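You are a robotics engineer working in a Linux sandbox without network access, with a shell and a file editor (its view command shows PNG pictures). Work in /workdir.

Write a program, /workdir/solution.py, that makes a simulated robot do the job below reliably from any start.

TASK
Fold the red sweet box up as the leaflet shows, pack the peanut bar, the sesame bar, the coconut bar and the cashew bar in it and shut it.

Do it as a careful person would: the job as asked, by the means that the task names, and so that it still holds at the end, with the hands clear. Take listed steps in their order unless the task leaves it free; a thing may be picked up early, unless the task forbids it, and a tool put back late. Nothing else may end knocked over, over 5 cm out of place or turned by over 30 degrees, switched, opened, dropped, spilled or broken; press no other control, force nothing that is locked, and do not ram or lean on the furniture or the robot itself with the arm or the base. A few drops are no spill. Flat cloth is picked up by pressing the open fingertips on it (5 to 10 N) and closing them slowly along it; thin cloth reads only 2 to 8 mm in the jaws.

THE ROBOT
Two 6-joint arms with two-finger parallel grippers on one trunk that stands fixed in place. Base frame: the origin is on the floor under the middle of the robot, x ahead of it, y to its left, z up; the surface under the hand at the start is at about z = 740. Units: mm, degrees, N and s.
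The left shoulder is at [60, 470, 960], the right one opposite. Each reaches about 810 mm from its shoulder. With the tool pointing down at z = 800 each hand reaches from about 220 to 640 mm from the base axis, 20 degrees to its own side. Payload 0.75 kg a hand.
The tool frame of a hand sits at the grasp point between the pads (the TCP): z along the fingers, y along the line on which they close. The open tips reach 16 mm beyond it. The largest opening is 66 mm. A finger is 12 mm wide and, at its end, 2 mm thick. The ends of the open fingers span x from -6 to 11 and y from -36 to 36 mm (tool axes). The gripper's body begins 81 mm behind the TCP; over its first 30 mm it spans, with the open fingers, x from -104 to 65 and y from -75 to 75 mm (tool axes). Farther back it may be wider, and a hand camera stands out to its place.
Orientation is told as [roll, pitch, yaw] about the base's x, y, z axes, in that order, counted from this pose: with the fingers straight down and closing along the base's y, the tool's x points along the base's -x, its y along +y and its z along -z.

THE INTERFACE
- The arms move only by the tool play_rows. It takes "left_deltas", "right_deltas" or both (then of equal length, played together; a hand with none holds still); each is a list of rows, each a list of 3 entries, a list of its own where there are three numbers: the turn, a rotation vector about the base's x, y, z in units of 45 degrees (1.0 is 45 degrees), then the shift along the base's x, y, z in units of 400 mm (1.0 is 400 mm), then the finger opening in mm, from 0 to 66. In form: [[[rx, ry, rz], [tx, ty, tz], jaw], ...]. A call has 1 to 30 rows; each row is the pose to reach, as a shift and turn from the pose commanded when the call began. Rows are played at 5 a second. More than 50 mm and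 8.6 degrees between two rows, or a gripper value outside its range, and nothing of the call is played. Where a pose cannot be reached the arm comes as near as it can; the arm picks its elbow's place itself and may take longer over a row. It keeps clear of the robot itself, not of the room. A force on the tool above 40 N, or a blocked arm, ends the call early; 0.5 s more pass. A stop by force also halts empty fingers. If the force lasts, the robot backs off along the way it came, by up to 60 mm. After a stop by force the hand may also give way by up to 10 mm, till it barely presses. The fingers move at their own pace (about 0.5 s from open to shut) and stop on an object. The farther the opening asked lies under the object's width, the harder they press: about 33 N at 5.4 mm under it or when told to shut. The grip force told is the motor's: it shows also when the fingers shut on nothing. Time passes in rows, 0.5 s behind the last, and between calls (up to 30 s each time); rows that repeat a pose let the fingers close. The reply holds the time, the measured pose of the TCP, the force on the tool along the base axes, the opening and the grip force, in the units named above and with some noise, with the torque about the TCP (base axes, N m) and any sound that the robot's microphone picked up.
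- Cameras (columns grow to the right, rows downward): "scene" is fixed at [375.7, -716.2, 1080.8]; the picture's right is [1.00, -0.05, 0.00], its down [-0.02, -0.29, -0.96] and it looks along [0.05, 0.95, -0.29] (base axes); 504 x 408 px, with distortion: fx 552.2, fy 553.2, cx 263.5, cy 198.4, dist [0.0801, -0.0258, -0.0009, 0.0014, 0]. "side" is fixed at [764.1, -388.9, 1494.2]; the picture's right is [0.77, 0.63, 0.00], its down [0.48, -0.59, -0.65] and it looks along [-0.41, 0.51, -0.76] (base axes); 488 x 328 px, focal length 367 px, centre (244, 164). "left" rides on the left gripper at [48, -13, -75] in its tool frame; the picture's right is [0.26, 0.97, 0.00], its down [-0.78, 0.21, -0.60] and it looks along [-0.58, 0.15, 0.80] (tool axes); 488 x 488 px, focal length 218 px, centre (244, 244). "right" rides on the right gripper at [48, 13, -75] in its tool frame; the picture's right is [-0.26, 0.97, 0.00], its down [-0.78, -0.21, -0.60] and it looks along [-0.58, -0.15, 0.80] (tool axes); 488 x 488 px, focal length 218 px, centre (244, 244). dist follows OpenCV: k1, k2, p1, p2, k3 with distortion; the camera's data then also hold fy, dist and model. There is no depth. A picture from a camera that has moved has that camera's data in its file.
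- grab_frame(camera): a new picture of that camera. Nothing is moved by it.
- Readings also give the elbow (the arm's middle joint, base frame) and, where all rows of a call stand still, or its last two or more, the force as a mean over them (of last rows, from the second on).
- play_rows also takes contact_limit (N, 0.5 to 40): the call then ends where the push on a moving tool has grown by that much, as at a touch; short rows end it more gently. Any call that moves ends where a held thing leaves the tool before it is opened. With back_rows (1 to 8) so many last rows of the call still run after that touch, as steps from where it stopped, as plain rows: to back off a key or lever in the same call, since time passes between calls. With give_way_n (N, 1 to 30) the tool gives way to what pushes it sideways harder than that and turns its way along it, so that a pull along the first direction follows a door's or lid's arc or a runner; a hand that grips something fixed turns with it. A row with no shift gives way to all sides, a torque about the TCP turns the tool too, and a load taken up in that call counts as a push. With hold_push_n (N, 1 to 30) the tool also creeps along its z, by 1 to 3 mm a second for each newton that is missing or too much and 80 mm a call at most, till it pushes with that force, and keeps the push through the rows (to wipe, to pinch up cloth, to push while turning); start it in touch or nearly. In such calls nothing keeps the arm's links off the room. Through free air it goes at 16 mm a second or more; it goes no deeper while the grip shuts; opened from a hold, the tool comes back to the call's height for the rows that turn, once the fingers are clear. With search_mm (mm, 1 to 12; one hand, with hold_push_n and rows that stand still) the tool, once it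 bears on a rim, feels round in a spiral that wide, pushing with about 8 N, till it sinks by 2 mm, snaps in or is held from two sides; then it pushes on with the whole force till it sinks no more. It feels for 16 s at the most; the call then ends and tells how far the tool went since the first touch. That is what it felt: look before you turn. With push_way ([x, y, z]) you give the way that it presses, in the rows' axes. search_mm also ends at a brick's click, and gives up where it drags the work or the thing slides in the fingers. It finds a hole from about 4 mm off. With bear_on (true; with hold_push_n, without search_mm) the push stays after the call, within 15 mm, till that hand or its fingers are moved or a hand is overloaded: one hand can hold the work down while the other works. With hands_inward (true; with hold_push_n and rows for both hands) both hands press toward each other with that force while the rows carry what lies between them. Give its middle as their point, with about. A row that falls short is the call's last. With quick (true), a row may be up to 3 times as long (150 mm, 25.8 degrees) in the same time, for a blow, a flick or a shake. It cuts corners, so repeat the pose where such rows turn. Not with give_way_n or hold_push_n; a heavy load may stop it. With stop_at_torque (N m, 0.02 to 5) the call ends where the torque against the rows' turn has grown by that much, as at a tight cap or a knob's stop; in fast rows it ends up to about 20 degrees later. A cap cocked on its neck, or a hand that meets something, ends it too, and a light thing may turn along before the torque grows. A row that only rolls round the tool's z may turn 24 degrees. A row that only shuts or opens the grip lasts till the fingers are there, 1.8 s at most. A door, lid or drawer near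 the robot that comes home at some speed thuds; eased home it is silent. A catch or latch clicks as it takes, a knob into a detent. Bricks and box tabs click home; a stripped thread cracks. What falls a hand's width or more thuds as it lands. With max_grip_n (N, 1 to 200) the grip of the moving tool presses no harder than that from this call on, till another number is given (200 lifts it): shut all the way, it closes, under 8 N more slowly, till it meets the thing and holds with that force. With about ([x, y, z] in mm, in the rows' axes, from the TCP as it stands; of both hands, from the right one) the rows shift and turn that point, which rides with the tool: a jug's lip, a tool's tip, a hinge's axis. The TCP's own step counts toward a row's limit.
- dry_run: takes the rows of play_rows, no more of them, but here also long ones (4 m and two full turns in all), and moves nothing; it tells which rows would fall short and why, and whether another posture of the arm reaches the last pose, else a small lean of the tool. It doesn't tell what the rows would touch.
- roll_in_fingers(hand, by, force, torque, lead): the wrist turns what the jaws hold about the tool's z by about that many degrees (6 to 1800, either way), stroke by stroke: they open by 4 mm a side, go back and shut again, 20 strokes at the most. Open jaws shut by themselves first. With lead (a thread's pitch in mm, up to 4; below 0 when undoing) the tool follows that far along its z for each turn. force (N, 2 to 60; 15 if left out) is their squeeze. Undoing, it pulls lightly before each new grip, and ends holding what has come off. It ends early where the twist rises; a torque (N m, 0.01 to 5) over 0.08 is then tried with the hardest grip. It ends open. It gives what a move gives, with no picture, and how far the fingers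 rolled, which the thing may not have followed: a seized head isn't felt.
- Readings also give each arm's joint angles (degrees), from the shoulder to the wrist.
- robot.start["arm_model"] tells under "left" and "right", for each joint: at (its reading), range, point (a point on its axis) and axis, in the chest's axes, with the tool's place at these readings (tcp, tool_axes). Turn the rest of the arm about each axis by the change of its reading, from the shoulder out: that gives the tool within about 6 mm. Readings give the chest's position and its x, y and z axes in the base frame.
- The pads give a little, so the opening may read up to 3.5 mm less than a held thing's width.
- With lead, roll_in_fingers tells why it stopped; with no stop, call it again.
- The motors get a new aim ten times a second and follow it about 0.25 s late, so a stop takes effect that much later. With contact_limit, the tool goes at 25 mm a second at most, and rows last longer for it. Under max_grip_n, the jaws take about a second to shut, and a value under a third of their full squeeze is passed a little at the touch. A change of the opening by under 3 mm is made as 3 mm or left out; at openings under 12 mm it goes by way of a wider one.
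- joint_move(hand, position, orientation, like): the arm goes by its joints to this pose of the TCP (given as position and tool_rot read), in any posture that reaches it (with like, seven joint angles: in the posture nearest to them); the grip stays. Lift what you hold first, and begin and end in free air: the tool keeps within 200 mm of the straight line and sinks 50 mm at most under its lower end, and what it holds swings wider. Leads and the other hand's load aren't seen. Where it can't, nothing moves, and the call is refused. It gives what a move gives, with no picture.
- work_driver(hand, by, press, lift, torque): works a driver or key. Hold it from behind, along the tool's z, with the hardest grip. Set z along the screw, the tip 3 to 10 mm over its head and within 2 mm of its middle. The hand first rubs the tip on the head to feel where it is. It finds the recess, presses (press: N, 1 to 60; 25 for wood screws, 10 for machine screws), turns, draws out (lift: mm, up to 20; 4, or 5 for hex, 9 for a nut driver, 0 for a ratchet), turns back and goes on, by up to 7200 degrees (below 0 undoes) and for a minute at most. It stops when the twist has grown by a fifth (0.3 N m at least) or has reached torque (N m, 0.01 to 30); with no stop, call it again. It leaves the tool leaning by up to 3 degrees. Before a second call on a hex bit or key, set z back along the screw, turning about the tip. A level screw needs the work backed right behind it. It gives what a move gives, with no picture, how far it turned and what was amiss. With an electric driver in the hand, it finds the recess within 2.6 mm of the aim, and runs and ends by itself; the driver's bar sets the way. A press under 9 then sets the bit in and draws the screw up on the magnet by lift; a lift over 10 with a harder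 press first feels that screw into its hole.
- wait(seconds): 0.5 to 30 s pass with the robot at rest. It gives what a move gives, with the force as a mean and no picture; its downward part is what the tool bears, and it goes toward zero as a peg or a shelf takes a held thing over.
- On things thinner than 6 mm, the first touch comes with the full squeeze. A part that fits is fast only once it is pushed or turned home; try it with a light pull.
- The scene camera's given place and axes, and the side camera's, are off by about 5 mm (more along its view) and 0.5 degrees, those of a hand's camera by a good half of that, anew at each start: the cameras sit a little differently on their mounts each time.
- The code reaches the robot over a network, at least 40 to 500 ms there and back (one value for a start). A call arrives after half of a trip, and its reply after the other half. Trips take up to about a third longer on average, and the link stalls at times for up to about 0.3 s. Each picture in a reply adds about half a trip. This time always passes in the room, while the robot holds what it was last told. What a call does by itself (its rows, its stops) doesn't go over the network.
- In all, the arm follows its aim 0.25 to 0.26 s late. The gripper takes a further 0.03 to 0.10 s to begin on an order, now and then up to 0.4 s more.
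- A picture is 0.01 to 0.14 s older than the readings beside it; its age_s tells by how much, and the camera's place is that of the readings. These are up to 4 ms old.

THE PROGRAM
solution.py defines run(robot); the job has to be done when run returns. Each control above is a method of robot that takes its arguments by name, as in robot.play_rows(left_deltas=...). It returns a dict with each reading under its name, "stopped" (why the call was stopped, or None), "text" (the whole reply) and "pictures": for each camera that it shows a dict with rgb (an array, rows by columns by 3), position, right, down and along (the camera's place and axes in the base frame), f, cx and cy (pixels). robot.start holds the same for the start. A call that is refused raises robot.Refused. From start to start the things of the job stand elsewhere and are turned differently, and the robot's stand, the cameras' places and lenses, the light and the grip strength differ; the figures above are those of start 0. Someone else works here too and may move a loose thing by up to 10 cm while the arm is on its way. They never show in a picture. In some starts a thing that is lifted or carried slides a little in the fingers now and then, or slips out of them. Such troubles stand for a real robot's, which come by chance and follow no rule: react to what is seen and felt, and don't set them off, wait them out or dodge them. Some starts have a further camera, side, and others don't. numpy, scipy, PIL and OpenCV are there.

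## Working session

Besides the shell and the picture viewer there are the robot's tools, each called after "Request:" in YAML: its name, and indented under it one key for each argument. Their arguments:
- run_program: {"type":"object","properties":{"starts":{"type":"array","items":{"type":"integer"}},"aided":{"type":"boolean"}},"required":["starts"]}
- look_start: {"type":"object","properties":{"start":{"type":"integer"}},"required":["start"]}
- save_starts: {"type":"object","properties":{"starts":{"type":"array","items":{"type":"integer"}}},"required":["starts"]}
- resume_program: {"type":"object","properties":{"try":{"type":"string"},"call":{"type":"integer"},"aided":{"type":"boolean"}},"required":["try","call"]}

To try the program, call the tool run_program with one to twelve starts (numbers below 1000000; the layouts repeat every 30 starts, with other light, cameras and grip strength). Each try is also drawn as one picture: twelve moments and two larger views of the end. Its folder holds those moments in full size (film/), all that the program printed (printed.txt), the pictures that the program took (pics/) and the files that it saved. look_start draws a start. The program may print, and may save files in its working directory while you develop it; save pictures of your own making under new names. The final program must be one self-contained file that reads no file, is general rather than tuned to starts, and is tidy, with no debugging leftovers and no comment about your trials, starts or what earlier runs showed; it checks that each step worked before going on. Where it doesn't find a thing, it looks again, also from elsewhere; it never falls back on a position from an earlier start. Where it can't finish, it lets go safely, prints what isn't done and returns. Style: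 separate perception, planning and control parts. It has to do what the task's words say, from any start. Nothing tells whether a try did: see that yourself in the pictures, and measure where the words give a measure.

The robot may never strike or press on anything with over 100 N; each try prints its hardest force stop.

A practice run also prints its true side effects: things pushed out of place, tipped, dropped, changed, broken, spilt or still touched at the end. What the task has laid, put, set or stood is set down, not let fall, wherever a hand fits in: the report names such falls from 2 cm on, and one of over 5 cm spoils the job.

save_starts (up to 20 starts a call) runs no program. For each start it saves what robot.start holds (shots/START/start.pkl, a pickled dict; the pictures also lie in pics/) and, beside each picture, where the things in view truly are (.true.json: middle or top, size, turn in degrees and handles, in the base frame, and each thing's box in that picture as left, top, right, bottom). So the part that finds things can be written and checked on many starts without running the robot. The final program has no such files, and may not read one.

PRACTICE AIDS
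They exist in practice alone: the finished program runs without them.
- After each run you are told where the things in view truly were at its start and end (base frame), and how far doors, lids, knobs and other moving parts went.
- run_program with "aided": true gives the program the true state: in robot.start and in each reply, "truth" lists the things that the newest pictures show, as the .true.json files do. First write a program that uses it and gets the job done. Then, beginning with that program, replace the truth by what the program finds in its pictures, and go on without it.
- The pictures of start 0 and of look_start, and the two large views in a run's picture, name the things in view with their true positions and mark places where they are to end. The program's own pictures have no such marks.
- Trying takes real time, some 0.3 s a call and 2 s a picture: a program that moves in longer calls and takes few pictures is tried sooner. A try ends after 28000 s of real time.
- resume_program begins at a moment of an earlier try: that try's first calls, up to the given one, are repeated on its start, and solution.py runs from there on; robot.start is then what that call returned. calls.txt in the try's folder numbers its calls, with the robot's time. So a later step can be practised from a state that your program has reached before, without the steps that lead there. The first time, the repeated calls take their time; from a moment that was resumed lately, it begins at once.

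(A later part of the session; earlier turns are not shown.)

```bash
cd /workdir && cat src/30_control.py src/40_planning.py
```

```text
# ======================================================================= control

class Mirror:
    """The robot with left and right exchanged, so that one plan serves a box on either half of the table."""

    def __init__(self, robot):
        start = robot.start
        self.robot, self.Refused, self.start = robot, robot.Refused, self._reflect(start)
        self.start["chest position"] = FLIP * start["chest position"]
        self.start["chest axes"] = np.outer(FLIP, FLIP) * start["chest axes"]
        self.start["arm_model"] = {}
        for hand in HANDS:
            model = start["arm_model"][OTHER[hand]]
            self.start["arm_model"][hand] = {
                **model, "point": FLIP * model["point"], "axis": -FLIP * model["axis"], "tcp": FLIP * model["tcp"],
                "tool_axes": np.outer(FLIP, FLIP) * model["tool_axes"]}

    @staticmethod
    def _reflect(reply):
        seen = {"stopped": reply.get("stopped"), "text": reply.get("text"), "pictures": {}}
        for hand in HANDS:
            for key, factor in (("_position", FLIP), ("_tool_rot", -FLIP), ("_force", FLIP), ("_joint angles", 1),
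                                ("_finger_gap", 1), ("_gripper_force", 1)):
                if OTHER[hand] + key in reply:
                    seen[hand + key] = np.multiply(factor, reply[OTHER[hand] + key])
        for name, picture in (reply.get("pictures") or {}).items():
            rgb, dist = picture["rgb"], picture.get("dist")
            seen["pictures"][OTHER.get(name, name)] = {
                **picture, **{key: FLIP * picture[key] for key in ("position", "down", "along")},
                "right": -FLIP * picture["right"], "rgb": rgb[:, ::-1], "cx": rgb.shape[1] - picture["cx"],
                "dist": None if dist is None else vec(1, 1, 1, -1, 1) * dist}
        return seen

    def play_rows(self, left_deltas=None, right_deltas=None, **options):
        for key, rows in (("right_deltas", left_deltas), ("left_deltas", right_deltas)):
            if rows:
                options[key] = [[(-FLIP * spin).tolist(), (FLIP * shift).tolist(), jaw] for spin, shift, jaw in rows]
        return self._reflect(self.robot.play_rows(**options))

    def grab_frame(self, camera):
        return self._reflect(self.robot.grab_frame(camera=OTHER.get(camera, camera)))

    def wait(self, seconds):
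        return self._reflect(self.robot.wait(seconds=seconds))


class Pose:
    """A true pose of a hand: where its point (tool frame) is, its axes, its opening and its push.

    load holds points, in the tool frame, on a bar between the fingers.
    """

    def __init__(self, at, R, jaw=0.0, point=TIP, push=(0, 0, 0), load=None):
        self.at, self.R, self.jaw, self.point, self.push = vec(*at), R, float(jaw), point, vec(*push)
        self.load = load

    @property
    def tcp(self):
        return self.at - self.R @ self.point

    def but(self, **changes):
        return Pose(**{**vars(self), **changes})

    def shifted(self, shift):
        return self.but(at=self.at + shift)

    def turned(self, pivot, rotvec):
        return self.but(at=pivot + turn(rotvec) @ (self.at - pivot), R=turn(rotvec) @ self.R)

    def backed(self, distance):
        return self.but(at=self.at - distance * self.R[:, 2], push=(0, 0, 0))

    def flipped(self):
        """The same place of the fingers with the hand turned half round."""
        return self.but(R=self.R @ np.diag([-1, -1, 1]), point=self.point * vec(-1, -1, 1) + vec(2 * TIP_X, 0, 0))

    def outline(self):
        parts = hand_parts(self.jaw) if self.load is None else [self.load, *hand_parts(BAR[1])]
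        return np.vstack(parts) @ self.R.T + self.tcp

    def toward(self, other, share):
        start = self.tcp + self.R @ other.point
        return Pose(start + (other.at - start) * share, turn(turn_of(other.R @ self.R.T) * share) @ self.R,
                    self.jaw + (other.jaw - self.jaw) * share, other.point,
                    self.push + (other.push - self.push) * share, other.load)

    def off(self, other):
        """A distance that takes in place, turn and opening."""
        return (np.linalg.norm(self.tcp - other.tcp) + 2 * np.linalg.norm(turn_of(self.R @ other.R.T))
                + 0.3 * abs(self.jaw - other.jaw))


class Arm:
    """What is known of one arm: its readings, its command, and how the joints trail that command."""

    FRICTION = vec(0.17, 0.73, 0.42, 0.22, 0.27, 0.2)
    STIFFNESS = vec(70, 240, 250, 85, 250, 20) * 1000 * DEG ** 2
    WEIGHT = 9.0

    def __init__(self, hand, chain, reply):
        self.hand, self.chain = hand, chain
        self.read(reply)
        self.jaw = min(66.0, self.gap)
        self.offset, self.friction, self.lean = np.zeros(6), self.FRICTION.copy(), np.zeros(6)
        self.doubt = np.tile(np.diag([0.3, 0.05]) ** 2, (6, 1, 1))
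        self.resync()

    def read(self, reply):
        hand = self.hand
        if hand + "_position" in reply:
            rough = np.array(reply[hand + "_joint angles"])[[0, 1, 3, 4, 5, 6]]
            pose = vec(*reply[hand + "_position"]), attitude(*reply[hand + "_tool_rot"])
            self.q = self.chain.solve(*pose, rough)[0]
            self.gap, self.grip = reply[hand + "_finger_gap"], reply[hand + "_gripper_force"]
            self.force = vec(*reply[hand + "_force"])

    def aim(self, q, lead=0.0):
        """The command that holds the joints at q against the hand's weight, led by further degrees."""
        p, R = self.chain.pose(q)
        sag = self.WEIGHT * self.chain.jacobian(q, p - 100 * R[:, 2])[2] / self.STIFFNESS
        p, R = self.chain.pose(q + sag + lead)
        return p + self.offset[:3], turn(self.offset[3:]) @ R

    def give(self, point):
        """The mm by which this point of the hand yields to a newton, as a matrix."""
        J = self.chain.jacobian(self.q, point)[:3]
        return J / self.STIFFNESS @ J.T

    def resync(self):
        """The command is unknown after a call that ended early: start anew from the readings."""
        self.command = self.aim(self.q)
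        self.doubt[:, 0, 0] += 0.5 ** 2
        self.goal = None

    def learn(self, wanted, travelled):
        """Correct the command's offset and the joints' friction by how far they ended from the wanted angles."""
        change = np.zeros((6, 2))
        for j in range(6):
            self.doubt[j, 0, 0] += 0.03 ** 2 + (0.001 * min(travelled, 150)) ** 2
            h = vec(1, self.lean[j])
            gain = self.doubt[j] @ h / (h @ self.doubt[j] @ h + 0.07 ** 2)
            change[j] = gain * (wanted[j] - self.q[j])
            self.doubt[j] -= np.outer(gain, h @ self.doubt[j])
        self.offset += self.chain.jacobian(self.q) @ change[:, 0]
        self.friction = np.clip(self.friction + change[:, 1], 0.5 * self.FRICTION, 1.5 * self.FRICTION)


class Rig:
    """Moves the hands through true poses and takes pictures."""

    def __init__(self, robot):
        start = robot.start
        self.robot, self.reply = robot, start
        chains = {h: Chain(start["arm_model"][h], start["chest position"], start["chest axes"]) for h in HANDS}
        self.world = World(chains)
        self.arms = {h: Arm(h, chains[h], start) for h in HANDS}
        self.holds, self.clicked = {}, False

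    def view(self, name, picture=None):
        view = View(name, picture or self.robot.grab_frame(camera=name)["pictures"][name])
        if name in HANDS:
            arm, (offset, axes) = self.arms[name], camera_mount(name)
            R = view.told_R @ axes.T
            view.q, view.gap = arm.chain.solve(view.told_eye - R @ offset, R, arm.q)[0], arm.gap
        self.world.place(view)
        for hand, arm in self.arms.items():
            view.cover(self.world.parts(hand, arm.q, arm.gap)[:2 if hand == name else None])
        return view

    def pose(self, hand, point=TIP):
        """Where the hand truly is."""
        arm = self.arms[hand]
        p, R = self.world.tool(hand, arm.q)
        return Pose(p + R @ point, R, arm.jaw, point)

    def goal(self, hand):
        """Where the hand was last told to be."""
        return self.arms[hand].goal or self.pose(hand)

    def bulk(self, hand):
        """Points on a hand and, with a margin, around its forearm."""
        elbow, _, wrist = self.world.chains[hand].frames(self.arms[hand].q)[2][2:5]
        return np.vstack([self.goal(hand).outline(), *(p + 60 * BALL for p in np.linspace(elbow, wrist, 9))])

    def move(self, paths, step=30.0, swing=7.0, free=True, within=None, **options):
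        """Take hands through their waypoints together, in rows of so many mm and degrees.

        free: the hands end touching nothing; within: then mend the last pose till it is that near (mm).
        Hands that do not end free are kept in holds.
        """
        paths = {h: [w] if isinstance(w, Pose) else list(w) for h, w in paths.items()}
        self.holds = {h: pose for h, pose in self.holds.items() if h not in paths}
        self._run(paths, step, swing, free, options)
        if not free:
            self.holds.update({h: w[-1] for h, w in paths.items()})
        for _ in range(3 if within else 0):
            off = {h: w[-1:] for h, w in paths.items()
                   if np.linalg.norm(self.pose(h, w[-1].point).at - w[-1].at) > within}
            if not off or any(np.linalg.norm(self.arms[h].force) > 20 for h in off):
                break
            for hand in off:
                self.arms[hand].goal = None
            self._run(off, step, swing, True, options)

    def _run(self, paths, step, swing, free, options):
        """Play paths to their end; card that slips off a finger stops a call, and then the rest is played anew."""
        for _ in range(10):
            self._press_again()
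            rows = self._interpolate(paths, step, swing)
            if self._play(rows, free, options):
                return
            if "left the tool" not in (self.reply["stopped"] or ""):
                break
            here = {h: self.pose(h).but(jaw=self.arms[h].gap) for h in rows}
            reached = np.argmin(sum(vec(*map(here[h].off, rows[h])) for h in rows))
            paths = {h: w[min(reached + 1, len(w) - 1):] for h, w in rows.items()}
        raise Trouble(self.reply["stopped"] or "a pose was out of reach")

    def _interpolate(self, paths, step, swing):
        now, rows = {h: self.goal(h) for h in paths}, {h: [] for h in paths}
        for k in range(max(map(len, paths.values()))):
            then = {h: w[min(k, len(w) - 1)] for h, w in paths.items()}
            n = max(max(np.linalg.norm(then[h].tcp - now[h].tcp) / step,
                        np.linalg.norm(turn_of(then[h].R @ now[h].R.T)) / swing,
                        np.linalg.norm(then[h].push - now[h].push) / 3) for h in paths)
            n = max(1, int(np.ceil(n - 0.05)))
            for h in paths:
                rows[h] += [now[h].toward(then[h], (i + 1) / n) for i in range(n)]
            now = then
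        return rows

    def _commands(self, hand, poses, free):
        """Commanded poses that lead the joints by their friction; also the last wanted readings."""
        arm, commands = self.arms[hand], []
        q = arm.q if arm.goal is None else self.world.joints(hand, arm.goal.tcp, arm.goal.R, arm.q)[0]
        anchor = q.copy()
        for pose in poses:
            q, miss = self.world.joints(hand, pose.tcp, pose.R, q)
            if miss > 3:
                raise Trouble(f"the {hand} hand cannot reach {np.round(pose.at)}")
            moved = np.abs(q - anchor) > 0.04
            arm.lean[moved], anchor[moved] = np.sign(q - anchor)[moved], q[moved]
            load = pose.push @ arm.chain.jacobian(q, pose.at)[:3] / arm.STIFFNESS
            commands.append((*arm.aim(q, load + arm.friction * arm.lean), pose.jaw))
        if free:
            commands += [commands[-1]] * 2 + [(*arm.aim(q), poses[-1].jaw)]
        return commands, q

    def _within_row_limits(self, commands):
        last, rows = {h: self.arms[h].command for h in commands}, {h: [] for h in commands}
        for row in zip(*commands.values()):
            steps = {h: (p - last[h][0], turn_of(R @ last[h][1].T), jaw) for h, (p, R, jaw) in zip(commands, row)}
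            n = 1 + int(max(max(np.linalg.norm(shift) / 48, np.linalg.norm(spin) / 8.4)
                            for shift, spin, _ in steps.values()))
            for hand, (shift, spin, jaw) in steps.items():
                p, R = last[hand][:2]
                rows[hand] += [(p + shift * k / n, turn(spin * k / n) @ R, jaw) for k in range(1, n + 1)]
                last[hand] = rows[hand][-1]
        return rows

    def _play(self, rows, free, options):
        commands, wanted, before = {}, {}, {h: self.pose(h).at for h in rows}
        for hand, poses in rows.items():
            if self.arms[hand].goal is None:
                self.arms[hand].lean[:] = 0
            commands[hand], wanted[hand] = self._commands(hand, poses, free)
        commands = self._within_row_limits(commands)
        while any(commands.values()):
            deltas = {}
            for hand, chunk in commands.items():
                arm = self.arms[hand]
                p0, R0 = arm.command
                deltas[hand + "_deltas"] = [[(turn_of(R @ R0.T) / 45).tolist(), ((p - p0) / 400).tolist(), jaw]
                                            for p, R, jaw in chunk[:30]]
                *arm.command, arm.jaw = chunk[:30][-1]
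                commands[hand] = chunk[30:]
            if not self.call(self.robot.play_rows, **deltas, **options):
                for hand in HANDS if self.reply["stopped"] else rows:
                    self.arms[hand].resync()
                return False
        for hand, poses in rows.items():
            arm = self.arms[hand]
            arm.goal = poses[-1]
            if free:
                arm.learn(wanted[hand], np.linalg.norm(self.pose(hand).at - before[hand]))
        return True

    def _press_again(self):
        """A stop slackens both arms, so a hand that was holding something has to press anew."""
        for _ in range(4):
            slack = {h: [pose] for h, pose in self.holds.items() if self.arms[h].goal is None}
            if slack:
                self._play(self._interpolate(slack, 10, 5), False, {})

    def call(self, control, **arguments):
        """Use a control of the robot and take in its readings; tells whether it ran to its end."""
        try:
            self.reply = control(**arguments)
        except self.robot.Refused as refusal:
            for arm in self.arms.values():
                arm.resync()
            raise Trouble(f"the robot refused a call: {refusal}") from refusal
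        for arm in self.arms.values():
            arm.read(self.reply)
        self.clicked |= "click" in self.reply["text"]
        return not self.reply["stopped"] and "out of reach" not in self.reply["text"]


# ====================================================================== planning

class Room:
    """What a hand has to keep clear of: the table, the robot's stand, the box and a cloud of further points."""

    def __init__(self, box, points):
        self.box, self.cloud = box, cKDTree(points)

    def clearance(self, points):
        stand = np.maximum(points[:, 0] - STAND_FRONT, points[:, 2] - STAND_TOP).min()
        return min(points[:, 2].min() - TABLE, stand, self.box.distances(points).min(),
                   self.cloud.query(points, distance_upper_bound=40)[0].min() - 3)


def posture(world, hand, pose):
    """Joint readings for a pose with the wrist bent the usual way, or None if it is out of reach."""
    offset = pose.tcp - 200 * pose.R[:, 2] - world.chains[hand].points[1]
    waist = -SIGN[hand] * np.arctan2(offset[1], offset[0]) / DEG
    if np.linalg.norm(offset) < 640:
        for forearm in (0, 70, -70):
            for roll in (0, 120, -120):
                q, miss = world.joints(hand, pose.tcp, pose.R, vec(waist, 30, 85, forearm, 60, roll))
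                if miss < 1 and q[4] > 5 and abs(q[3]) < 150:
                    return q
    return None


def ease(world, hand, poses, room):
    """The least margin, in degrees or mm, that the joints and the gripper's body have along these poses."""
    q, least, (low, high) = posture(world, hand, poses[0]), np.inf, world.chains[hand].limits
    if q is None:
        return -np.inf
    for pose in poses:
        q, miss = world.joints(hand, pose.tcp, pose.R, q)
        least = min(least, (q - low).min() - 20 * miss, (high - q).min(), q[4] - 10,
                    room.clearance(GRIPPER @ pose.R.T + pose.tcp))
    return least


def apart(pose, other):
    return cKDTree(pose.outline()).query(other.outline(), distance_upper_bound=100)[0].min()


def by_joints(world, hand, stops):
    """Waypoints through these stops with the joints turning evenly, or None; the roll counts at the ends only."""
    joints, end = [posture(world, hand, stop) for stop in stops], stops[-1]
    if any(q is None for q in joints):
        return None
    joints, way = np.array(joints), [stops[0]]
    joints[:, 5] = np.linspace(joints[0, 5], joints[-1, 5], len(joints))
    for a, b in zip(joints, joints[1:]):
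        for q in np.linspace(a, b, 2 + int(np.max(np.abs(b - a) * vec(3, 3, 3, 1, 1, 1)) / 15))[1:]:
            p, R = world.tool(hand, q)
            way.append(end.but(at=p + R @ end.point, R=R))
    return way


def route(world, hand, start, end, room):
    """Waypoints that keep clear of everything: up as far as needed, across or round, and down."""
    spare = [room.clearance(pose.outline()) for pose in (start, end)]

    def shortfall(pose):
        wanted = min(15, *(gap - 3 + 0.1 * pose.off(other) for gap, other in zip(spare, (start, end))))
        return max(0, wanted - room.clearance(pose.outline()))

    def stops(height, detour):
        a, b = (pose.shifted(max(0, TABLE + height - pose.at[2]) * UP) for pose in (start, end))
        if detour == "aside":
            return [a, a.toward(b, 0.5).shifted(vec(0, SIGN[hand] * 110, 0)), b]
        if detour == "near":
            return [a, *(a.toward(b, share).but(at=vec(STAND_FRONT + 58, *pose.at[1:]))
                         for share, pose in ((0.33, a), (0.67, b))), b]
        return [a, b]

    best = (np.inf, np.inf, None)
    for height, detour in ((0, ""), (45, ""), (70, ""), (70, "near"), (110, ""), (110, "aside"), (160, ""),
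                           (160, "aside"), (230, ""), (230, "aside")):
        way = by_joints(world, hand, stops(height, detour))
        if way:
            checked = way + [p.toward(top, share) for p, top in ((start, way[0]), (end, way[-1])) for share in (0.3, 0.65)]
            lacks = vec(*map(shortfall, checked))
            if not lacks.any():
                return way + [end]
            best = min(best, (lacks @ lacks, lacks.max(), way + [end]), key=lambda option: option[0])
    if best[1] > 13:
        raise Trouble(f"the {hand} hand finds no free way to {np.round(end.at)}")
    return best[2]


def vantage(box, hand, second=False):
    """A pose, clear of the work, from which the hand's camera sees the box; the second is from the robot's side."""
    s, rim = SIGN[hand], box.rim() - box.p
    high = rim[rim[:, 2] > 60]
    y, z = np.max(s * high[:, 1] + 90, initial=205), np.max(high[:, 2] + 40, initial=150)
    if second:
        return Pose((285, box.p[1] + s * (y - 85), TABLE + z), leaning(35, s * 175), 66)
    return Pose((np.clip(box.p[0] - 20, 330, 400), box.p[1] + s * y, TABLE + z), leaning(30, s * 90), 66)


def slide_path(box, place):
    """The box on its way to a place (x, y, yaw), keeping off the leaflet as it turns."""
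    start, limit, path = box.state[[0, 1, 5]], max(LEAFLET_FOOT, box.rim()[:, 0].max()), []
    change = np.r_[place[:2] - start[:2], wrap(place[2] - start[2])]
    for share in np.linspace(0, 1, 2 + int(max(np.linalg.norm(change[:2]) / 15, abs(change[2]) / 6)))[1:]:
        x, y, yaw = start + share * change
        path.append(box.moved(x - max(0, box.moved(x, y, yaw).rim()[:, 0].max() - limit), y, yaw))
    return path


def patch(u0, u1, v0, v1):
    return lattice(np.linspace(u0, u1, 2 + int((u1 - u0) / 15)), np.linspace(v0, v1, 2 + int((v1 - v0) / 15)), 0).reshape(-1, 3)


def work_area(box, places):
    """Points (x, y) on the table that the box and the hands need, on the way to these places and at them."""
    footprint, points = np.vstack([FLAT.rim()[::2] - FLAT.p, patch(-140, 240, -85, 85)]), []
    at_sides = [patch(-30, 30, -235, 235)]
    at_ends = [patch(-235, -148, -35, 70), patch(90, 260, -175, 175), patch(251, 335, -70, 0)]
    for place, strips in zip(places, [at_sides, at_ends][-len(places):]):
        path = [box, *slide_path(box, place)]
        box = path[-1]
        points += [footprint @ step.R.T + step.p for step in path] + [strip @ box.R.T + box.p for strip in strips]
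    return np.vstack(points)[:, :2]


def parking_spots(bar, taken, margins):
    """Places for a bar that keep these margins from the clouds (x, y) that are taken, the nearest first."""
    spots = np.array([(x, y, yaw) for x in range(235, 560, 12) for y in range(-480, 480, 12) for yaw in range(0, 180, 30)], float)
    own = lattice(np.linspace(-41, 41, 7), (-17, 0, 17), 0).reshape(-1, 3)
    c, s = cosd(spots[:, 2:]), sind(spots[:, 2:])
    points = np.stack([spots[:, :1] + c * own[:, 0] - s * own[:, 1], spots[:, 1:2] + s * own[:, 0] + c * own[:, 1]], -1)
    cost = np.linalg.norm(spots[:, :2] - bar.p[:2], axis=1)
    for cloud, margin in zip(taken, margins):
        gap = cKDTree(cloud).query(points, distance_upper_bound=margin)[0].min(1)
        cost += np.where(gap < 0.55 * margin, np.inf, 12 * np.maximum(0, margin - gap))
    return [Bar(*spots[i, :2], TABLE, spots[i, 2]) for i in np.argsort(cost)[:60] if np.isfinite(cost[i])]


class Grasp:
    """A way for one hand to take a bar across its width and to lay it down again."""

    OPENING, HEIGHT = 52.0, 7.0

    def __init__(self, hand, yaw, lean, cant, end_for_end):
        self.hand, self.axes, self.cant = hand, leaning(lean, 0, yaw), cant
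        self.end_for_end = turn((0, 0, end_for_end))

    def taking(self, bar):
        lift = self.HEIGHT + self.OPENING / 4 * abs(sind(self.cant))
        return Pose(bar.p + lift * UP, bar.R @ turn((self.cant, 0, 0)) @ self.axes, self.OPENING)

    def holding(self, bar):
        return self._laden(bar, self.taking(bar).R)

    def laying(self, bar):
        return self._laden(bar, bar.R @ self.end_for_end @ self.axes)

    def _laden(self, bar, R):
        pose = Pose(bar.p + self.HEIGHT * UP, R)
        return pose.but(load=(bar.outline() - pose.tcp) @ R)


def best_grasp(world, hand, bar, goal, room):
    """The grasp with most room to spare at both ends, or None."""
    def margin(pose):
        body = GRIPPER @ pose.R.T + pose.tcp
        leaflet = (LEAFLET_FOOT + 0.55 * (body[:, 2] - TABLE) - body[:, 0]).min()
        spare = min(20, ease(world, hand, [pose, pose.shifted(60 * UP)], room))
        return -np.inf if spare < 3 else spare + 0.1 * min(0, leaflet - 15)

    options = []
    for cants, leans in (((0,), (0, 12, -12)), ((0, 10, -10), (0, 12, -12, 24, -24))):
        for yaw in (0, 180):
            for lean in leans:
                takes = {cant: margin(Grasp(hand, yaw, lean, cant, 0).taking(bar)) for cant in cants}
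                cant = max(cants, key=lambda c: takes[c] - 0.5 * abs(c))
                for grasp in (Grasp(hand, yaw, lean, cant, way) for way in (0, 180) if takes[cant] > -np.inf):
                    poses = grasp.taking(bar), grasp.laying(goal)
                    worth = takes[cant] + margin(poses[1]) - 0.2 * abs(lean) - 0.5 * abs(cant)
                    if worth > -np.inf:
                        roll = np.subtract(*(posture(world, hand, pose)[5] for pose in poses))
                        options.append((worth - 0.03 * abs(roll), grasp))
        if any(worth > 28 for worth, _ in options):
            break
    return max(options, key=lambda option: option[0], default=(0, None))[1]


def on_panel(box, panel, u, v, w, R, **details):
    """A pose that rides on a panel; its place and axes are given as the blank lies flat."""
    return Pose(box.at(u, v, w, panel), box.axes[INDEX[panel]] @ R, **details)


def pad(side, jaw):
    """The inner corner of the fingertip on this side (+1 or -1) of the tool's y."""
    return vec(TIP_X, side * jaw / 2, TIP_Z)


def angles(start, end, step=8.0):
    return np.linspace(start, end, 2 + int(abs(end - start) / step))[1:]


def tool_axes(y, z, like):
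    """Tool axes with the fingers along z and closing along y, of the two the one nearer to like."""
    y = y * np.sign(y @ like)
    return np.column_stack([np.cross(y, z), y, z])


def scooping(box, panel, edge, outward, angle, depth, force):
    """An open hand leaning outward whose lower fingertip lies under the panel, so deep past its edge."""
    box = box.folded({panel: angle})
    slope = max(angle, 45)
    R = tool_axes(unit(outward - UP), unit(-outward - UP), vec(0, 1, 0))
    at = box.at(*edge, 0, panel) - depth * (outward * cosd(slope) + UP * sind(slope))
    return Pose(at, R, 66, pad(np.sign(R[:, 1] @ outward), 66), force * box.axes[INDEX[panel]][:, 2])


def straddling(box, side, angle):
    """A hand that points down along a wing's crease, with a fingertip on the outer faces of the lid and the wing."""
    s, wing, lid = SIGN[side], side + " wing", box.axes[INDEX["lid"]]
    box = box.folded({wing: angle})
    a, crease, b = box.at(183, s * 72, 0, "lid"), box.at(183, s * 97.1, 0, "lid"), box.at(183, s * 122, 0, wing)
    R, gap = tool_axes(unit(b - a), -lid[:, 0], lid[:, 2]), np.linalg.norm(b - a)
    corner = vec(10 * np.sign(R[:, 0] @ (a + b - 2 * crease)), 0, 0)
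    return Pose(b, R, gap, pad(np.sign(R[:, 1] @ (b - a)), gap) + corner)


def hooking(box, at, toward, tilt, jaw, upper=False, push=(0, 0, 0)):
    """A hand leaning to the box's front (toward 180) or back (0), with its lower or upper fingertip at a point."""
    R = box.R @ leaning(tilt, toward, 90)
    lower = np.sign(R[:, 1] @ box.R[:, 0]) * cosd(toward)
    return Pose(at, R, jaw, pad(-lower if upper else lower, jaw), push)
```

```bash
cd /workdir && cat src/50_skills.py src/60_folds.py
```

```text
# ======================================================================== skills

class Moves:
    """What the hands do at every step: travel, look, hold down, pinch, let go."""

    def __init__(self, rig):
        self.rig, self.world = rig, rig.world
        self.bars, self.seen, self.cluttered = {}, set(), None

    @property
    def box(self):
        return self.world.box

    def room(self, hand=None):
        """What is in the way; for a given hand that includes the other arm."""
        clouds = [bar.outline() for bar in self.bars.values()] + [self.rig.bulk(OTHER[hand]) if hand else BALL]
        return Room(self.box, np.vstack(clouds))

    def suppose(self, angles):
        """Note what an action should have made of these creases, until they are seen."""
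        for name, angle in angles.items():
            self.world.expect(name, angle, 7)

    def dwell(self, seconds=7.0):
        """Give a crease the time to take its set."""
        self.rig.call(self.rig.robot.wait, seconds=seconds)

    def way(self, hand, pose, near):
        """A free way to near, from where a hand can go on to pose."""
        rig, other = self.rig, OTHER[hand]
        if hand in rig.holds:
            self.leave(hand)
        if other not in rig.holds and apart(rig.goal(other), pose) < 30:
            rig.move({other: route(self.world, other, rig.goal(other), vantage(self.box, other), self.room(other))}, 45, 8)
        return route(self.world, hand, rig.goal(hand), near, self.room(hand))

    def travel(self, hand, pose, within=None):
        if hand in self.rig.holds or self.rig.goal(hand).off(pose) > 12 or within:
            self.rig.move({hand: self.way(hand, pose, pose)}, 45, 8, within=within)

    def approach(self, hand, pose, back=30.0, via=None, within=1.0):
        """Go to a pose at the box, the last stretch along the fingers or from a shift via.

        Unless the other hand holds the box, first make sure from there that it has not been moved.
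        """
        near = pose.backed(back) if via is None else pose.shifted(via)
        way = self.way(hand, pose, near)
        if not self.rig.holds:
            self.rig.move({hand: way}, 45, 8)
            if displaced(self.box, [self.rig.view(hand), self.rig.view("scene")]):
                raise Trouble("the box has been moved")
            way = []
        last = pose.toward(near, 8 / np.linalg.norm(near.at - pose.at))
        self.rig.move({hand: way + [last, pose]}, 40, 8, within=within)

    def handy(self, hand, grip, *span):
        """grip(value) gives poses over a span of values; returns it with the hand the easier way round."""
        room = self.room(hand if OTHER[hand] in self.rig.holds else None)
        return max(grip, lambda value: grip(value).flipped(),
                   key=lambda g: ease(self.world, hand, [g(value) for value in np.linspace(*span, 7)], room))

    def follow(self, hand, poses, step=6.0):
        self.rig.move({hand: poses}, step, 5, free=False)

    def drive(self, hand, pose, ways, force, most=15.0):
        """Go to a pose against creases, adding to the force where the hand lags along these ways; returns the force."""
        ways = np.atleast_2d(ways)
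        for _ in range(4):
            self.follow(hand, [pose.but(push=pose.push + force)] * 2, step=4)
            lag = ways @ (pose.at - self.rig.pose(hand, pose.point).at)
            force = force + 0.9 * np.linalg.solve(ways @ self.rig.arms[hand].give(pose.at) @ ways.T, lag) @ ways
            force = force * min(1, most / (np.linalg.norm(force) + 1e-6))
            if np.linalg.norm(lag) < 2:
                break
        return force

    def press(self, hand, u, v, w=CARD + 1, tilt=35.0, force=18.0, toward=None, yaw=0.0):
        """Hold the card down with the shut fingertips, the wrist leaning to the hand's own side."""
        touch = Pose(self.box.at(u, v, w), leaning(tilt, SIGN[hand] * 90 if toward is None else toward, yaw))
        if hand not in self.rig.holds or self.rig.holds[hand].off(touch) > 10:
            self.approach(hand, touch.shifted(6 * UP), within=2)
            self.rig.move({hand: [touch, touch.but(push=-force * UP)]}, 4, free=False)

    def pinch(self, hand, grip, opening=26.0):
        self.approach(hand, grip.but(jaw=opening, push=(0, 0, 0)), back=35)
        self.rig.move({hand: [grip] * 3}, free=False)

    def leave(self, hand, jaw=None, back=45.0):
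        """Stop pushing, open if asked, and draw back along the fingers."""
        here = self.rig.goal(hand)
        poses = [here.shifted(-0.2 * here.push).but(push=(0, 0, 0), load=None)]
        if jaw is not None:
            poses += [poses[0].but(jaw=jaw)] * 3
        self.rig.move({hand: poses + [poses[-1].backed(back)]}, 15, max_grip_n=200)

    def let_go(self):
        """Free both hands from wherever they are at the work."""
        for hand in sorted(HANDS, key=lambda h: self.rig.goal(h).push[2], reverse=True):
            arm = self.rig.arms[hand]
            if hand in self.rig.holds or self.room().clearance(self.rig.pose(hand).outline()) < 12:
                self.leave(hand, jaw=min(66, arm.gap + 18) if arm.gap > 1 else None)

    def look(self, creases=(), thorough=False):
        """Find the box, its angles at these creases, and the bars, by the fixed camera and the free hands' cameras."""
        rig = self.rig
        hands = [hand for hand in HANDS if hand not in rig.holds]
        views = [rig.view(hand) for hand in hands if rig.goal(hand).off(vantage(self.box, hand)) > 60]
        for second in (True, False)[not thorough:]:
            for hand in hands:
                self.travel(hand, vantage(self.box, hand, second))
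            views += [rig.view(hand) for hand in hands]
        views.append(rig.view("scene"))
        if self.world.update(views, list(creases)) >= 60:
            self.track_bars(views)
        elif thorough:
            raise Trouble("the box cannot be seen")
        else:
            self.look(creases, thorough=True)

    def track_bars(self, views):
        found = {name: find_bar(views, name, bar, 0.5) for name, bar in self.bars.items()}
        self.seen = {name for name, bar in found.items() if bar and bar.off(self.bars[name]) < 170}
        self.bars.update({name: found[name] for name in self.seen})

    def overhead(self, x, y):
        """Pictures of both hands from high above the two halves of the table."""
        for hand, s in SIGN.items():
            self.travel(hand, Pose((x, self.box.p[1] + s * y, TABLE + 210), DOWNWARD, 66))
        return [self.rig.view(hand) for hand in HANDS]

    def survey(self, views=None):
        """Find the bars and the bare table from above, looking from further places while a bar is missing."""
        views = views or self.overhead(300, 230) + self.overhead(430, 230) + [self.rig.view("scene")]
        for further in ((), (480, 300), (330, 120)):
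            views += self.overhead(*further) if further else []
            for view in views:
                self.world.place(view)
            found = {name: find_bar(views, name) for name in HUES}
            if all(found.values()):
                break
        self.bars = {name: bar for name, bar in found.items() if bar}
        self.seen = set(self.bars)
        table = lattice(np.arange(170, 640, 6), np.arange(-560, 560, 6), TABLE)
        self.cluttered = table[~bare_table(views, table)][:, :2]

    def get_bearings(self):
        """Find the blank, learn from it where the hands and the cameras truly are, and find the bars."""
        rig, world = self.rig, self.world
        scene, *views = [rig.view(name, rig.robot.start["pictures"][name]) for name in ("scene", *HANDS)]
        place = find_blank([scene, *views])
        if not place:
            world.assume(FLAT.moved(370, 0, 0))
            views, scene = self.overhead(350, 200), rig.view("scene")
            place = find_blank([scene, *views])
        if not place:
            raise Trouble("the flat red box is not to be seen")
        world.assume(FLAT.moved(*place), shift=15)
        world.absorb([scene], (10, 6, 3))
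        world.absorb(views, (24, 16, 10, 6, 3, 3), fingers=True)

        def learn(views):
            scene = rig.view("scene")
            moved = displaced(self.box, [scene])
            if moved:
                world.assume(moved, shift=10)
                world.absorb([scene], (12, 8, 5, 3))
            world.absorb(views, (16, 10, 6, 3, 3), fingers=True)
            return views + [scene]

        from_above = learn(self.overhead(300, 230)) + learn(self.overhead(430, 230))
        for (x, y, z), (roll, pitch, yaw) in (((-20, 150, 130), (40, 0, 0)), ((-30, 130, 90), (20, -15, -35)),
                                              ((-20, 150, 60), (45, 10, 25))):
            for hand, s in SIGN.items():
                at = vec(np.clip(self.box.p[0], 360, 400) + x, self.box.p[1] + s * y, TABLE + z)
                self.travel(hand, Pose(at, attitude(-s * roll, pitch, s * yaw), 66))
            learn([rig.view(hand) for hand in HANDS])
        self.survey(from_above)


class Folds(Moves):
    """The actions on the box.  Card springs back, so each crease is bent too far and held for a while.

    From the front wall on, the box lies with its front to the left hand and its lid to the right hand.
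    """

    def drag(self, place):
        """Slide the flat blank towards a place under two fingertips, turning it by 50 degrees at most."""
        box = self.box
        path = [step for step in slide_path(box, place) if abs(step.yaw - box.yaw) <= 50]
        middle, paths = (box.yaw + path[-1].yaw) / 2, {}
        for hand, s in SIGN.items():
            u, v = 30 + s * 70 * sind(middle), s * 70 * cosd(middle)
            self.press(hand, u, v, tilt=30, force=7)
            spots = [step.at(u, v, CARD + 1) for step in (box, *path)]
            paths[hand] = [self.rig.goal(hand).but(at=b, push=3 * unit(b - a + 1e-6) - 7 * UP) for a, b in zip(spots, spots[1:])]
        self.rig.move(paths, 12, free=False)
        self.world.assume(path[-1])
        self.let_go()

    def carry(self, place):
        """Take the box by its right side and slide it to a place."""
        path = [self.box, *slide_path(self.box, place)]
        grip = self.handy("right", lambda k: on_panel(path[int(k)], "right side", 0, -124, CARD / 2, leaning(90, -90)),
                          0, len(path) - 1)
        self.pinch("right", grip(0))
        self.follow("right", [grip(k).shifted(2 * UP) for k in range(1, len(path))], step=15)
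        self.world.assume(path[-1])
        self.leave("right", jaw=30)

    def break_edges(self, more):
        """Push on the blank's side edges with the pads and roll the sides a little way off the table."""
        box = self.box
        hands = [hand for hand in HANDS if box[hand + " side"] < 7]

        def grip(s, reach, angle, tilt, force, lift):
            inward, up = vec(0, -s * cosd(angle), -sind(angle)), vec(0, -s * sind(angle), cosd(angle))
            return Pose(box.at(0, s * 101.5, 0.8) - box.R @ inward * reach, box.R @ leaning(tilt, s * 90), 66,
                        pad(s, 66), box.R @ (inward * force + up * lift))

        def through(*stages, **options):
            self.rig.move({hand: [grip(SIGN[hand], *stage) for stage in stages] for hand in hands}, **options)

        if len(hands) == 1:
            self.press(OTHER[hands[0]], 0, -SIGN[hands[0]] * 30, tilt=30, force=22)
        for hand in hands:
            self.approach(hand, grip(SIGN[hand], 52, 0, 8, 0, 0).shifted(8 * UP))
        force = 14 + 2 * more
        through((47, 0, 5, 0, 0), step=3, within=0.6)
        through((46, 0, 4, 0, -3), (41, 0, 4, 6, -3), (41, 0, 2, force, -1), (41, 8, -4, force, 2), (41, 16, -7, force, 3),
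                (41, 25, -9, force - 1, 3), (41, 31, -10, force - 2, 3), step=3, free=False)
        self.dwell()
        through((43, 26, -8, 0, 0), (62, 22, 5, 0, 0), step=6)
        self.suppose({hand + " side": 11 for hand in hands})
        self.let_go()

    def raise_side(self, hand, more):
        """Put one fingertip under the side's raised edge and push the side over."""
        s, side, to = SIGN[hand], hand + " side", 142 + 5 * more
        self.press(OTHER[hand], 0, -s * 10, tilt=30)
        box = self.box
        outward = s * box.R[:, 1]
        poses = [scooping(box, side, (0, s * 142.7), outward, a, np.interp(a, (14, 45, 80), (6, 7, 11)), 7.5 * np.sqrt(a / to))
                 for a in [box[side], *angles(box[side], to)]]
        under = poses[0].but(push=(0, 0, 0))
        under = under.shifted(-min(5, under.at[2] - TABLE - 3) * UP)
        self.approach(hand, under.shifted(12 * outward), back=20, within=0.7)
        self.follow(hand, [under] + poses, step=4)
        self.dwell()
        self.follow(hand, [pose.but(push=(0, 0, 0)) for pose in poses[::-1] if pose.at[2] > TABLE + 12][:11], step=12)
        self.suppose({side: 87, hand + " front ear": -15, hand + " back ear": -15})
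        self.leave(hand)
        self.leave(OTHER[hand])

    def swing(self, hand, panel, grip, to, opening=26.0, step=6.0):
        """Pinch a panel, bend it to this angle and bring it back to where it will stay; grip(angle) gives the pose."""
        start, stays = self.box[panel], 0.63 * (to - 10)
        self.pinch(hand, grip(start), opening)
        self.follow(hand, [grip(a) for a in angles(start, to)], step)
        self.dwell()
        self.follow(hand, [grip(a) for a in angles(to, stays)], step)
        self.suppose({panel: stays})
        self.leave(hand, jaw=opening - 2)

    def fold_ears(self, hand, more):
        s = SIGN[hand]
        for end, ear in ((-1, hand + " front ear"), (1, hand + " back ear")):
            if self.box[ear] < 62:
                self.press(OTHER[hand], 0, -s * 32, tilt=33)
                box, R = self.box, leaning(90, s * 90) @ turn((0, 0, 90 - 90 * end))
                self.swing(hand, ear, lambda a: on_panel(box.folded({ear: a}), ear, end * 91, s * 123, CARD / 2, R,
                                                         push=1.5 * sind(a) * UP), 136 + 4 * more)
        self.leave(OTHER[hand])

    def tip_base(self, more):
        """Hold the front wall down and tip the base up by its right side, so that the front's edge leaves the table."""
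        self.press("left", -88, 0)
        box, by = self.box, 33 + 4 * more
        pivot, axis = box.pivots[INDEX["front"]], -box.hinges[INDEX["front"]]
        grip = on_panel(box, "right side", 25, -122, CARD / 2, leaning(90, -90))
        grip = grip.turned(grip.at, -axis * by / 2)
        self.pinch("right", grip)
        poses = [grip.turned(pivot, axis * a).but(push=UP * 2 * a / by) for a in np.linspace(0, by, 6)]
        self.follow("right", poses)
        self.dwell()
        self.leave("left", back=60)
        self.follow("right", poses[::-1])
        self.suppose({"front": 16})
        self.leave("right", jaw=30)

    def crease_inner_wall(self, more):
        """Scoop the inner wall up, pinch it and bend it in while its crease is pressed on the table."""
        self.press("right", 88, 0, tilt=38, force=20)
        box = self.box
        along, curl = box.R[:, 0], max(0, box.curl)
        lifted = max(box["front"], 47 - curl)

        def state(front, curl):
            return box.folded({"front": front, "top": 0, "inner": curl})

        def grip(front, curl, push=(0, 0, 0)):
            return on_panel(state(front, curl), "inner", -121, 0, CARD / 2, leaning(90, 180, 90), push=push)

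        def under(front, depth, jaw=30):
            R = grip(lifted, curl).R
            return Pose(state(front, curl).at(-148.5, 0, 0, "inner") + depth * R[:, 2], R, jaw, pad(-np.sign(R[2, 1]), jaw))

        if lifted > box["front"] + 8:
            first = under(box["front"], 10)
            first = first.shifted(-min(4, first.at[2] - TABLE - 3) * UP)
            self.approach("left", first.shifted(-16 * along), back=20)
            share = lifted - box["front"]
            self.follow("left", [first, under(lifted - 0.9 * share, 13), under(lifted - 0.4 * share, 22)]
                        + [under(lifted, 27.5, jaw) for jaw in (30, 20, 10, 3)] + [grip(lifted, curl)] * 3, step=5)
        else:
            self.pinch("left", grip(lifted, curl), 30)
        stages = (25, 25, 5, 4), (4, 48, 9, 5), (2, 80, 11, 4), (2, 124 + 4 * more, 11, 3)
        self.follow("left", [grip(f, c, -down * UP - out * along) for f, c, down, out in stages if c > curl], step=5)
        self.dwell()
        self.follow("left", [grip(20, 100, -4 * UP), grip(48, 76, 4 * along - 2 * UP)], step=5)
        self.dwell(4)
        self.follow("left", [grip(26, 72)])
        self.suppose({"front": 24, "top": 20, "inner": 48})
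        self.leave("left", jaw=30)

    def raise_front(self, more):
        """Push the front wall up against the ears with one fingertip."""
        self.press("right", 5, 0, force=22)
        box = self.box
        along = box.R[:, 0]

        def under(front, depth):
            return hooking(box, box.folded({"front": front}).at(-103.7 + depth, 0, 0, "front"), 180, 45, 66,
                           push=-UP * max(0, front - 45) / 12)

        first, force = under(box["front"], 8).shifted(-3 * UP), 3 * along
        self.approach("left", first.shifted(-18 * along), back=20)
        self.follow("left", [first], step=5)
        for front in (45, 60, 75, 87 + 2 * more):
            force = self.drive("left", under(front, 10), along, force + along)
        self.dwell()
        self.follow("left", [under(70, 10), under(45, 10).shifted(-5 * along)], step=8)
        self.suppose({"front": 53})
        self.leave("left")

    def roll_inner_wall(self):
        """Hold the front wall upright with one fingertip and roll the inner wall down with the other."""
        self.press("right", 46, 25, tilt=38, force=22)
        box = self.box
        along, start = box.R[:, 0], min(box.curl, 130)

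        def state(front, curl):
            top = np.interp(curl, (60, 110, 180), (18, 28, 68))
            return box.folded({"front": front, "top": top, "inner": curl - top})

        def under(front, tilt):
            return hooking(box, state(front, start).at(-89.7, 40, 0, "front"), 180, tilt, 66, push=-2 * UP)

        def grip(curl, steeper=0):
            folded, deeper = state(np.interp(curl, (130, 175), (86, 90)), curl), np.interp(curl, (110, 160), (0, 7))
            outside = folded.at(-89.7 + deeper, 40, 0, "front")
            span = (folded.at(-130.4 - deeper, 40, 0, "inner") - outside) @ box.R
            return hooking(box, outside, 180, np.clip(np.arctan2(span[2], span[0]) / DEG + steeper, 0, 62), np.linalg.norm(span))

        first, force = under(box["front"], 46), 2 * along
        self.approach("left", first.shifted(-8 * along), back=20)
        self.follow("left", [first], step=4)
        for front, tilt in ((65, 48), (78, 53), (86, 57)):
            if front > box["front"] or front == 86:
                force = self.drive("left", under(front, tilt), along, force + along)
        force = force - 2 * UP
        self.follow("left", [grip(start, 4).but(push=force)] * 3)
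        for curl, forward, up in ((start + 8, -1, -1), (92, -1, -1), (104, -1, -1), (116, 0, -1), (130, 0, -1),
                                  (145, 1, -1), (160, 1, 0), (170, 1, 0), (179.5, 0, 1)):
            if curl >= start + 8:
                force = self.drive("left", grip(curl), [along, UP], force + forward * along + up * UP)
        self.follow("left", [self.rig.goal("left").but(jaw=0)] * 4)
        self.suppose({"front": 90, "top": 58, "inner": 120})

    def lock_front(self, more):
        """Double the front wall over the ears, and press its top down until the tabs click into the base."""
        rig = self.rig
        self.roll_inner_wall()
        grip = rig.goal("left")
        grip = grip.but(at=rig.pose("left", grip.point).at, push=-8 * UP)
        self.follow("left", [grip])
        self.leave("right")
        self.look()
        box = self.box
        top = Pose(box.at(-55.5, -58, 48.5), box.R @ leaning(28, -80, 180))
        self.approach("right", top.shifted(6 * UP), via=box.R @ vec(80, 0, 15))
        rig.clicked = False
        for on_top, in_grip in ((4, 8), (10, 10), (16, 14), (20, 17), (23, 20), (26, 23))[:5 + bool(more)]:
            heard = rig.clicked
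            rig.move({"right": top.but(push=-on_top * UP), "left": grip.but(push=-in_grip * UP)}, 3, free=False)
            self.dwell(1.5)
            if heard:
                break
        self.suppose({"front": 89, "top": 86, "inner": 93})
        rig.move({"right": [top.shifted(shift) for shift in (4 * UP, 14 * UP, box.R @ vec(90, 0, 25))]}, 20)
        self.leave("left", jaw=30, back=50)

    def raise_back(self, more):
        """Tip the box to get a finger under the flap, then pull the lid up by it so that the back wall bends."""
        box = self.box
        along, flat = box.R[:, 0], box.at(251.2, 0, 0, "flap")[2] < TABLE + 15

        def grip(back, lid, pull=0, lag=0):
            pose = on_panel(box.folded({"back": back, "lid": lid, "flap": -lag}), "flap", 231, -35, CARD / 2, leaning(90, 0, 90))
            return pose.but(push=-pull * pose.R[:, 2])

        def under(back, lid, depth, tilt, jaw=44):
            pose = hooking(box, box.folded({"back": back, "lid": lid}).at(251.2, -35, 0, "flap"), 0, tilt, jaw)
            return pose.backed(-depth)

        if flat:
            wall = Pose(box.at(-59.2, 0, 22), box.R @ leaning(0, 180, 90))
            self.pinch("left", wall, 30)
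            self.follow("left", [wall.turned(box.at(-64, 0, 0), -box.R[:, 1] * a).but(push=-2 * UP) for a in (3, 6.5 + more)])
        else:
            self.press("left", 10, 45, tilt=27, force=22)
        first = hooking(box, box.at(240, -35, 6), 0, 44, 66) if flat else under(box["back"], box["lid"], 14, 44, 66).shifted(-8 * UP)
        self.approach("right", first.shifted(26 * along), back=20)
        self.follow("right", [first, first.shifted(10 * UP)], step=8)
        if flat:
            self.leave("left", jaw=30)
            self.press("left", 10, 45, tilt=27, force=22)
        back = max(23, box["back"] + 5)
        self.follow("right", [under(*stage) for stage in ((9, 7, 16, 48, 56), (16, 10, 19, 54)) if stage[0] > box["back"] + 5]
                    + [under(back, 13, 20, 54, jaw) for jaw in (44, 30, 18, 8)] + [grip(back, 13)] * 3, step=8)
        self.follow("right", [grip(*stage) for stage in ((38, 16, 6, 6), (54, 19, 8, 12), (72, 20, 8, 16), (86, 19, 7, 18))], step=12)
        self.dwell()
        self.follow("right", [grip(70, 14, 0, 8), grip(50, 9)], step=15)
        self.suppose({"back": 47, "lid": 6})
        self.leave("right", jaw=30)

    def fold_wing(self, side, more):
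        self.press("left", 10, 45, tilt=27, force=22)
        box, s, wing = self.box, SIGN[side], side + " wing"
        grip = self.handy("right", lambda a: on_panel(box.folded({wing: a}), wing, 190, s * 120, CARD / 2,
                                                      leaning(90, s * 10, s * 10 + 90)), box[wing], 118)
        self.swing("right", wing, grip, 118 + 3 * more, 24)

    def double_wing(self, side, more):
        """Squeeze a wing nearly flat on the lid, so that it stays square to it."""
        self.press("left", 10, 45, tilt=27, force=22)
        box, wing, to = self.box, side + " wing", min(176, 165 + 5 * more)
        grip = self.handy("right", lambda a: straddling(box, side, a), box[wing], to)
        across = box.R[:, 1]
        force = -3 * SIGN[side] * across
        self.approach("right", grip(box[wing] - 20), back=35)
        for angle in (110, 135, 152, to):
            force = self.drive("right", grip(angle), across, force, most=12)
        self.dwell()
        self.follow("right", [grip(120), grip(85)], step=8)
        self.suppose({wing: 95})
        self.leave("right", jaw=56)

    def hold_front(self):
        self.press("left", -59, 40, 45, tilt=48, force=20, toward=self.box.yaw + 180, yaw=self.box.yaw + 90)

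    def fold_flap(self, more):
        self.hold_front()
        box, to = self.box, 105 + 4 * more
        self.swing("right", "flap", lambda a: on_panel(box.folded({"back": box["back"] - 7 * a / to, "flap": a}), "flap",
                                                       229, -30, CARD / 2, leaning(90, 0, 90)), to, 28, step=10)
        self.suppose({"back": box["back"] - 6})
        self.leave("left")

    def lid_grip(self, box, lid):
        """The right hand astride the lid's hinge, its fingertips on the upright back wall and on the lid."""
        folded = box.folded({"back": 89, "lid": lid})
        on_lid = folded.at(150.4, -15, 0, "lid")
        span = (on_lid - folded.at(92.4, -15, 0, "back")) @ box.R
        return hooking(box, on_lid, 0, np.arctan2(span[2], -span[0]) / DEG, np.linalg.norm(span), upper=True)

    def lower_lid(self):
        """Push the back wall upright by the lid, and bring the lid half down; the right hand keeps it there."""
        self.hold_front()
        box = self.box
        along, outside = box.R[:, 0], -box.axes[INDEX["lid"]][:, 2]

        def touch(back, lid, reach, tilt, jaw=0):
            return hooking(box, box.folded({"back": back, "lid": lid}).at(103.4 + reach, -15, 0, "lid"), 0, tilt, jaw, upper=True)

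        stages = [(60, 8, 82, 68), (82, 12, 66, 58), (88, 28, 54, 52, 20), (88, 44, 48, 48, 45)]
        slope = box["back"] + box["lid"]
        reach, tilt = (np.interp(slope, (50, 68, 94, 116), values) for values in ((88, 82, 66, 54), (76, 68, 58, 52)))
        self.approach("right", touch(box["back"], box["lid"], reach, tilt).shifted(10 * outside), back=40)
        self.follow("right", [touch(*stage).shifted(2 * along * (stage[0] < 88)) for stage in stages if sum(stage[:2]) > slope + 8]
                    + [self.lid_grip(box, 56)], step=10)
        self.suppose({"back": 90, "lid": 53})
        self.dwell(4)
        self.leave("left", back=60)

    def shut_lid(self, more):
        """Bend the flap in with the left fingertip while the lid comes down, then press the lid home."""
        rig = self.rig
        self.lower_lid()
        self.look(("lid", "flap"))
        box = self.box
        along, fold = box.R[:, 0], 110 + 4 * more

        def guide(lid, flap, reach, force):
            folded = box.folded({"back": 90, "lid": lid, "flap": flap})
            return Pose(folded.at(218.9 + reach, 0, -1, "flap"), box.R @ leaning(48, 180, 90),
                        push=-force * folded.axes[INDEX["lid"]][:, 0])

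        lid, flap = box["back"] + box["lid"] - 90, box["flap"]
        self.approach("left", guide(lid, flap, 22, 0).shifted(-6 * box.axes[INDEX["flap"]][:, 2]), back=35)
        for left, right in (((lid, flap + 15, 22, 3), 56), ((lid, 90, 23, 5), 56), ((58, fold, 24, 7), 60),
                            ((67, fold + 2, 24, 7), 69), ((73, fold + 2, 23, 7), 76), ((78, fold - 3, 19, 6), 82),
                            ((79, fold - 6, 15, 3), 86)):
            rig.move({"left": guide(*left), "right": self.lid_grip(box, right).but(push=-left[3] * along)}, 5, 4, free=False)
        rig.move({"left": [guide(79, fold - 9, 14, 0), guide(79, fold - 9, 14, 0).backed(35)], "right": self.lid_grip(box, 87)},
                 10, free=False)
        self.suppose({"back": 90, "lid": 82, "flap": 95})
        top = Pose(box.at(-44, 0, 68), box.R @ leaning(40, 180, 90))
        rig.move({"left": [rig.goal("left").shifted(15 * UP), top]}, 15)
        for height in (58, 52, 47, 43):
            top = top.but(at=box.at(-44, 0, height))
            rig.move({"left": top.but(push=-3 * UP), "right": self.lid_grip(box, 89)}, 4, free=False)
            if rig.pose("left").at[2] > top.at[2] + 10:
                raise Trouble("the lid does not go down")
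        self.drive("left", top, UP, -3 * UP, most=12)
        self.dwell()
        self.suppose({"back": 90, "lid": 90, "flap": 89})
        self.leave("right", jaw=min(66, rig.goal("right").jaw + 6))
        self.leave("left")
```

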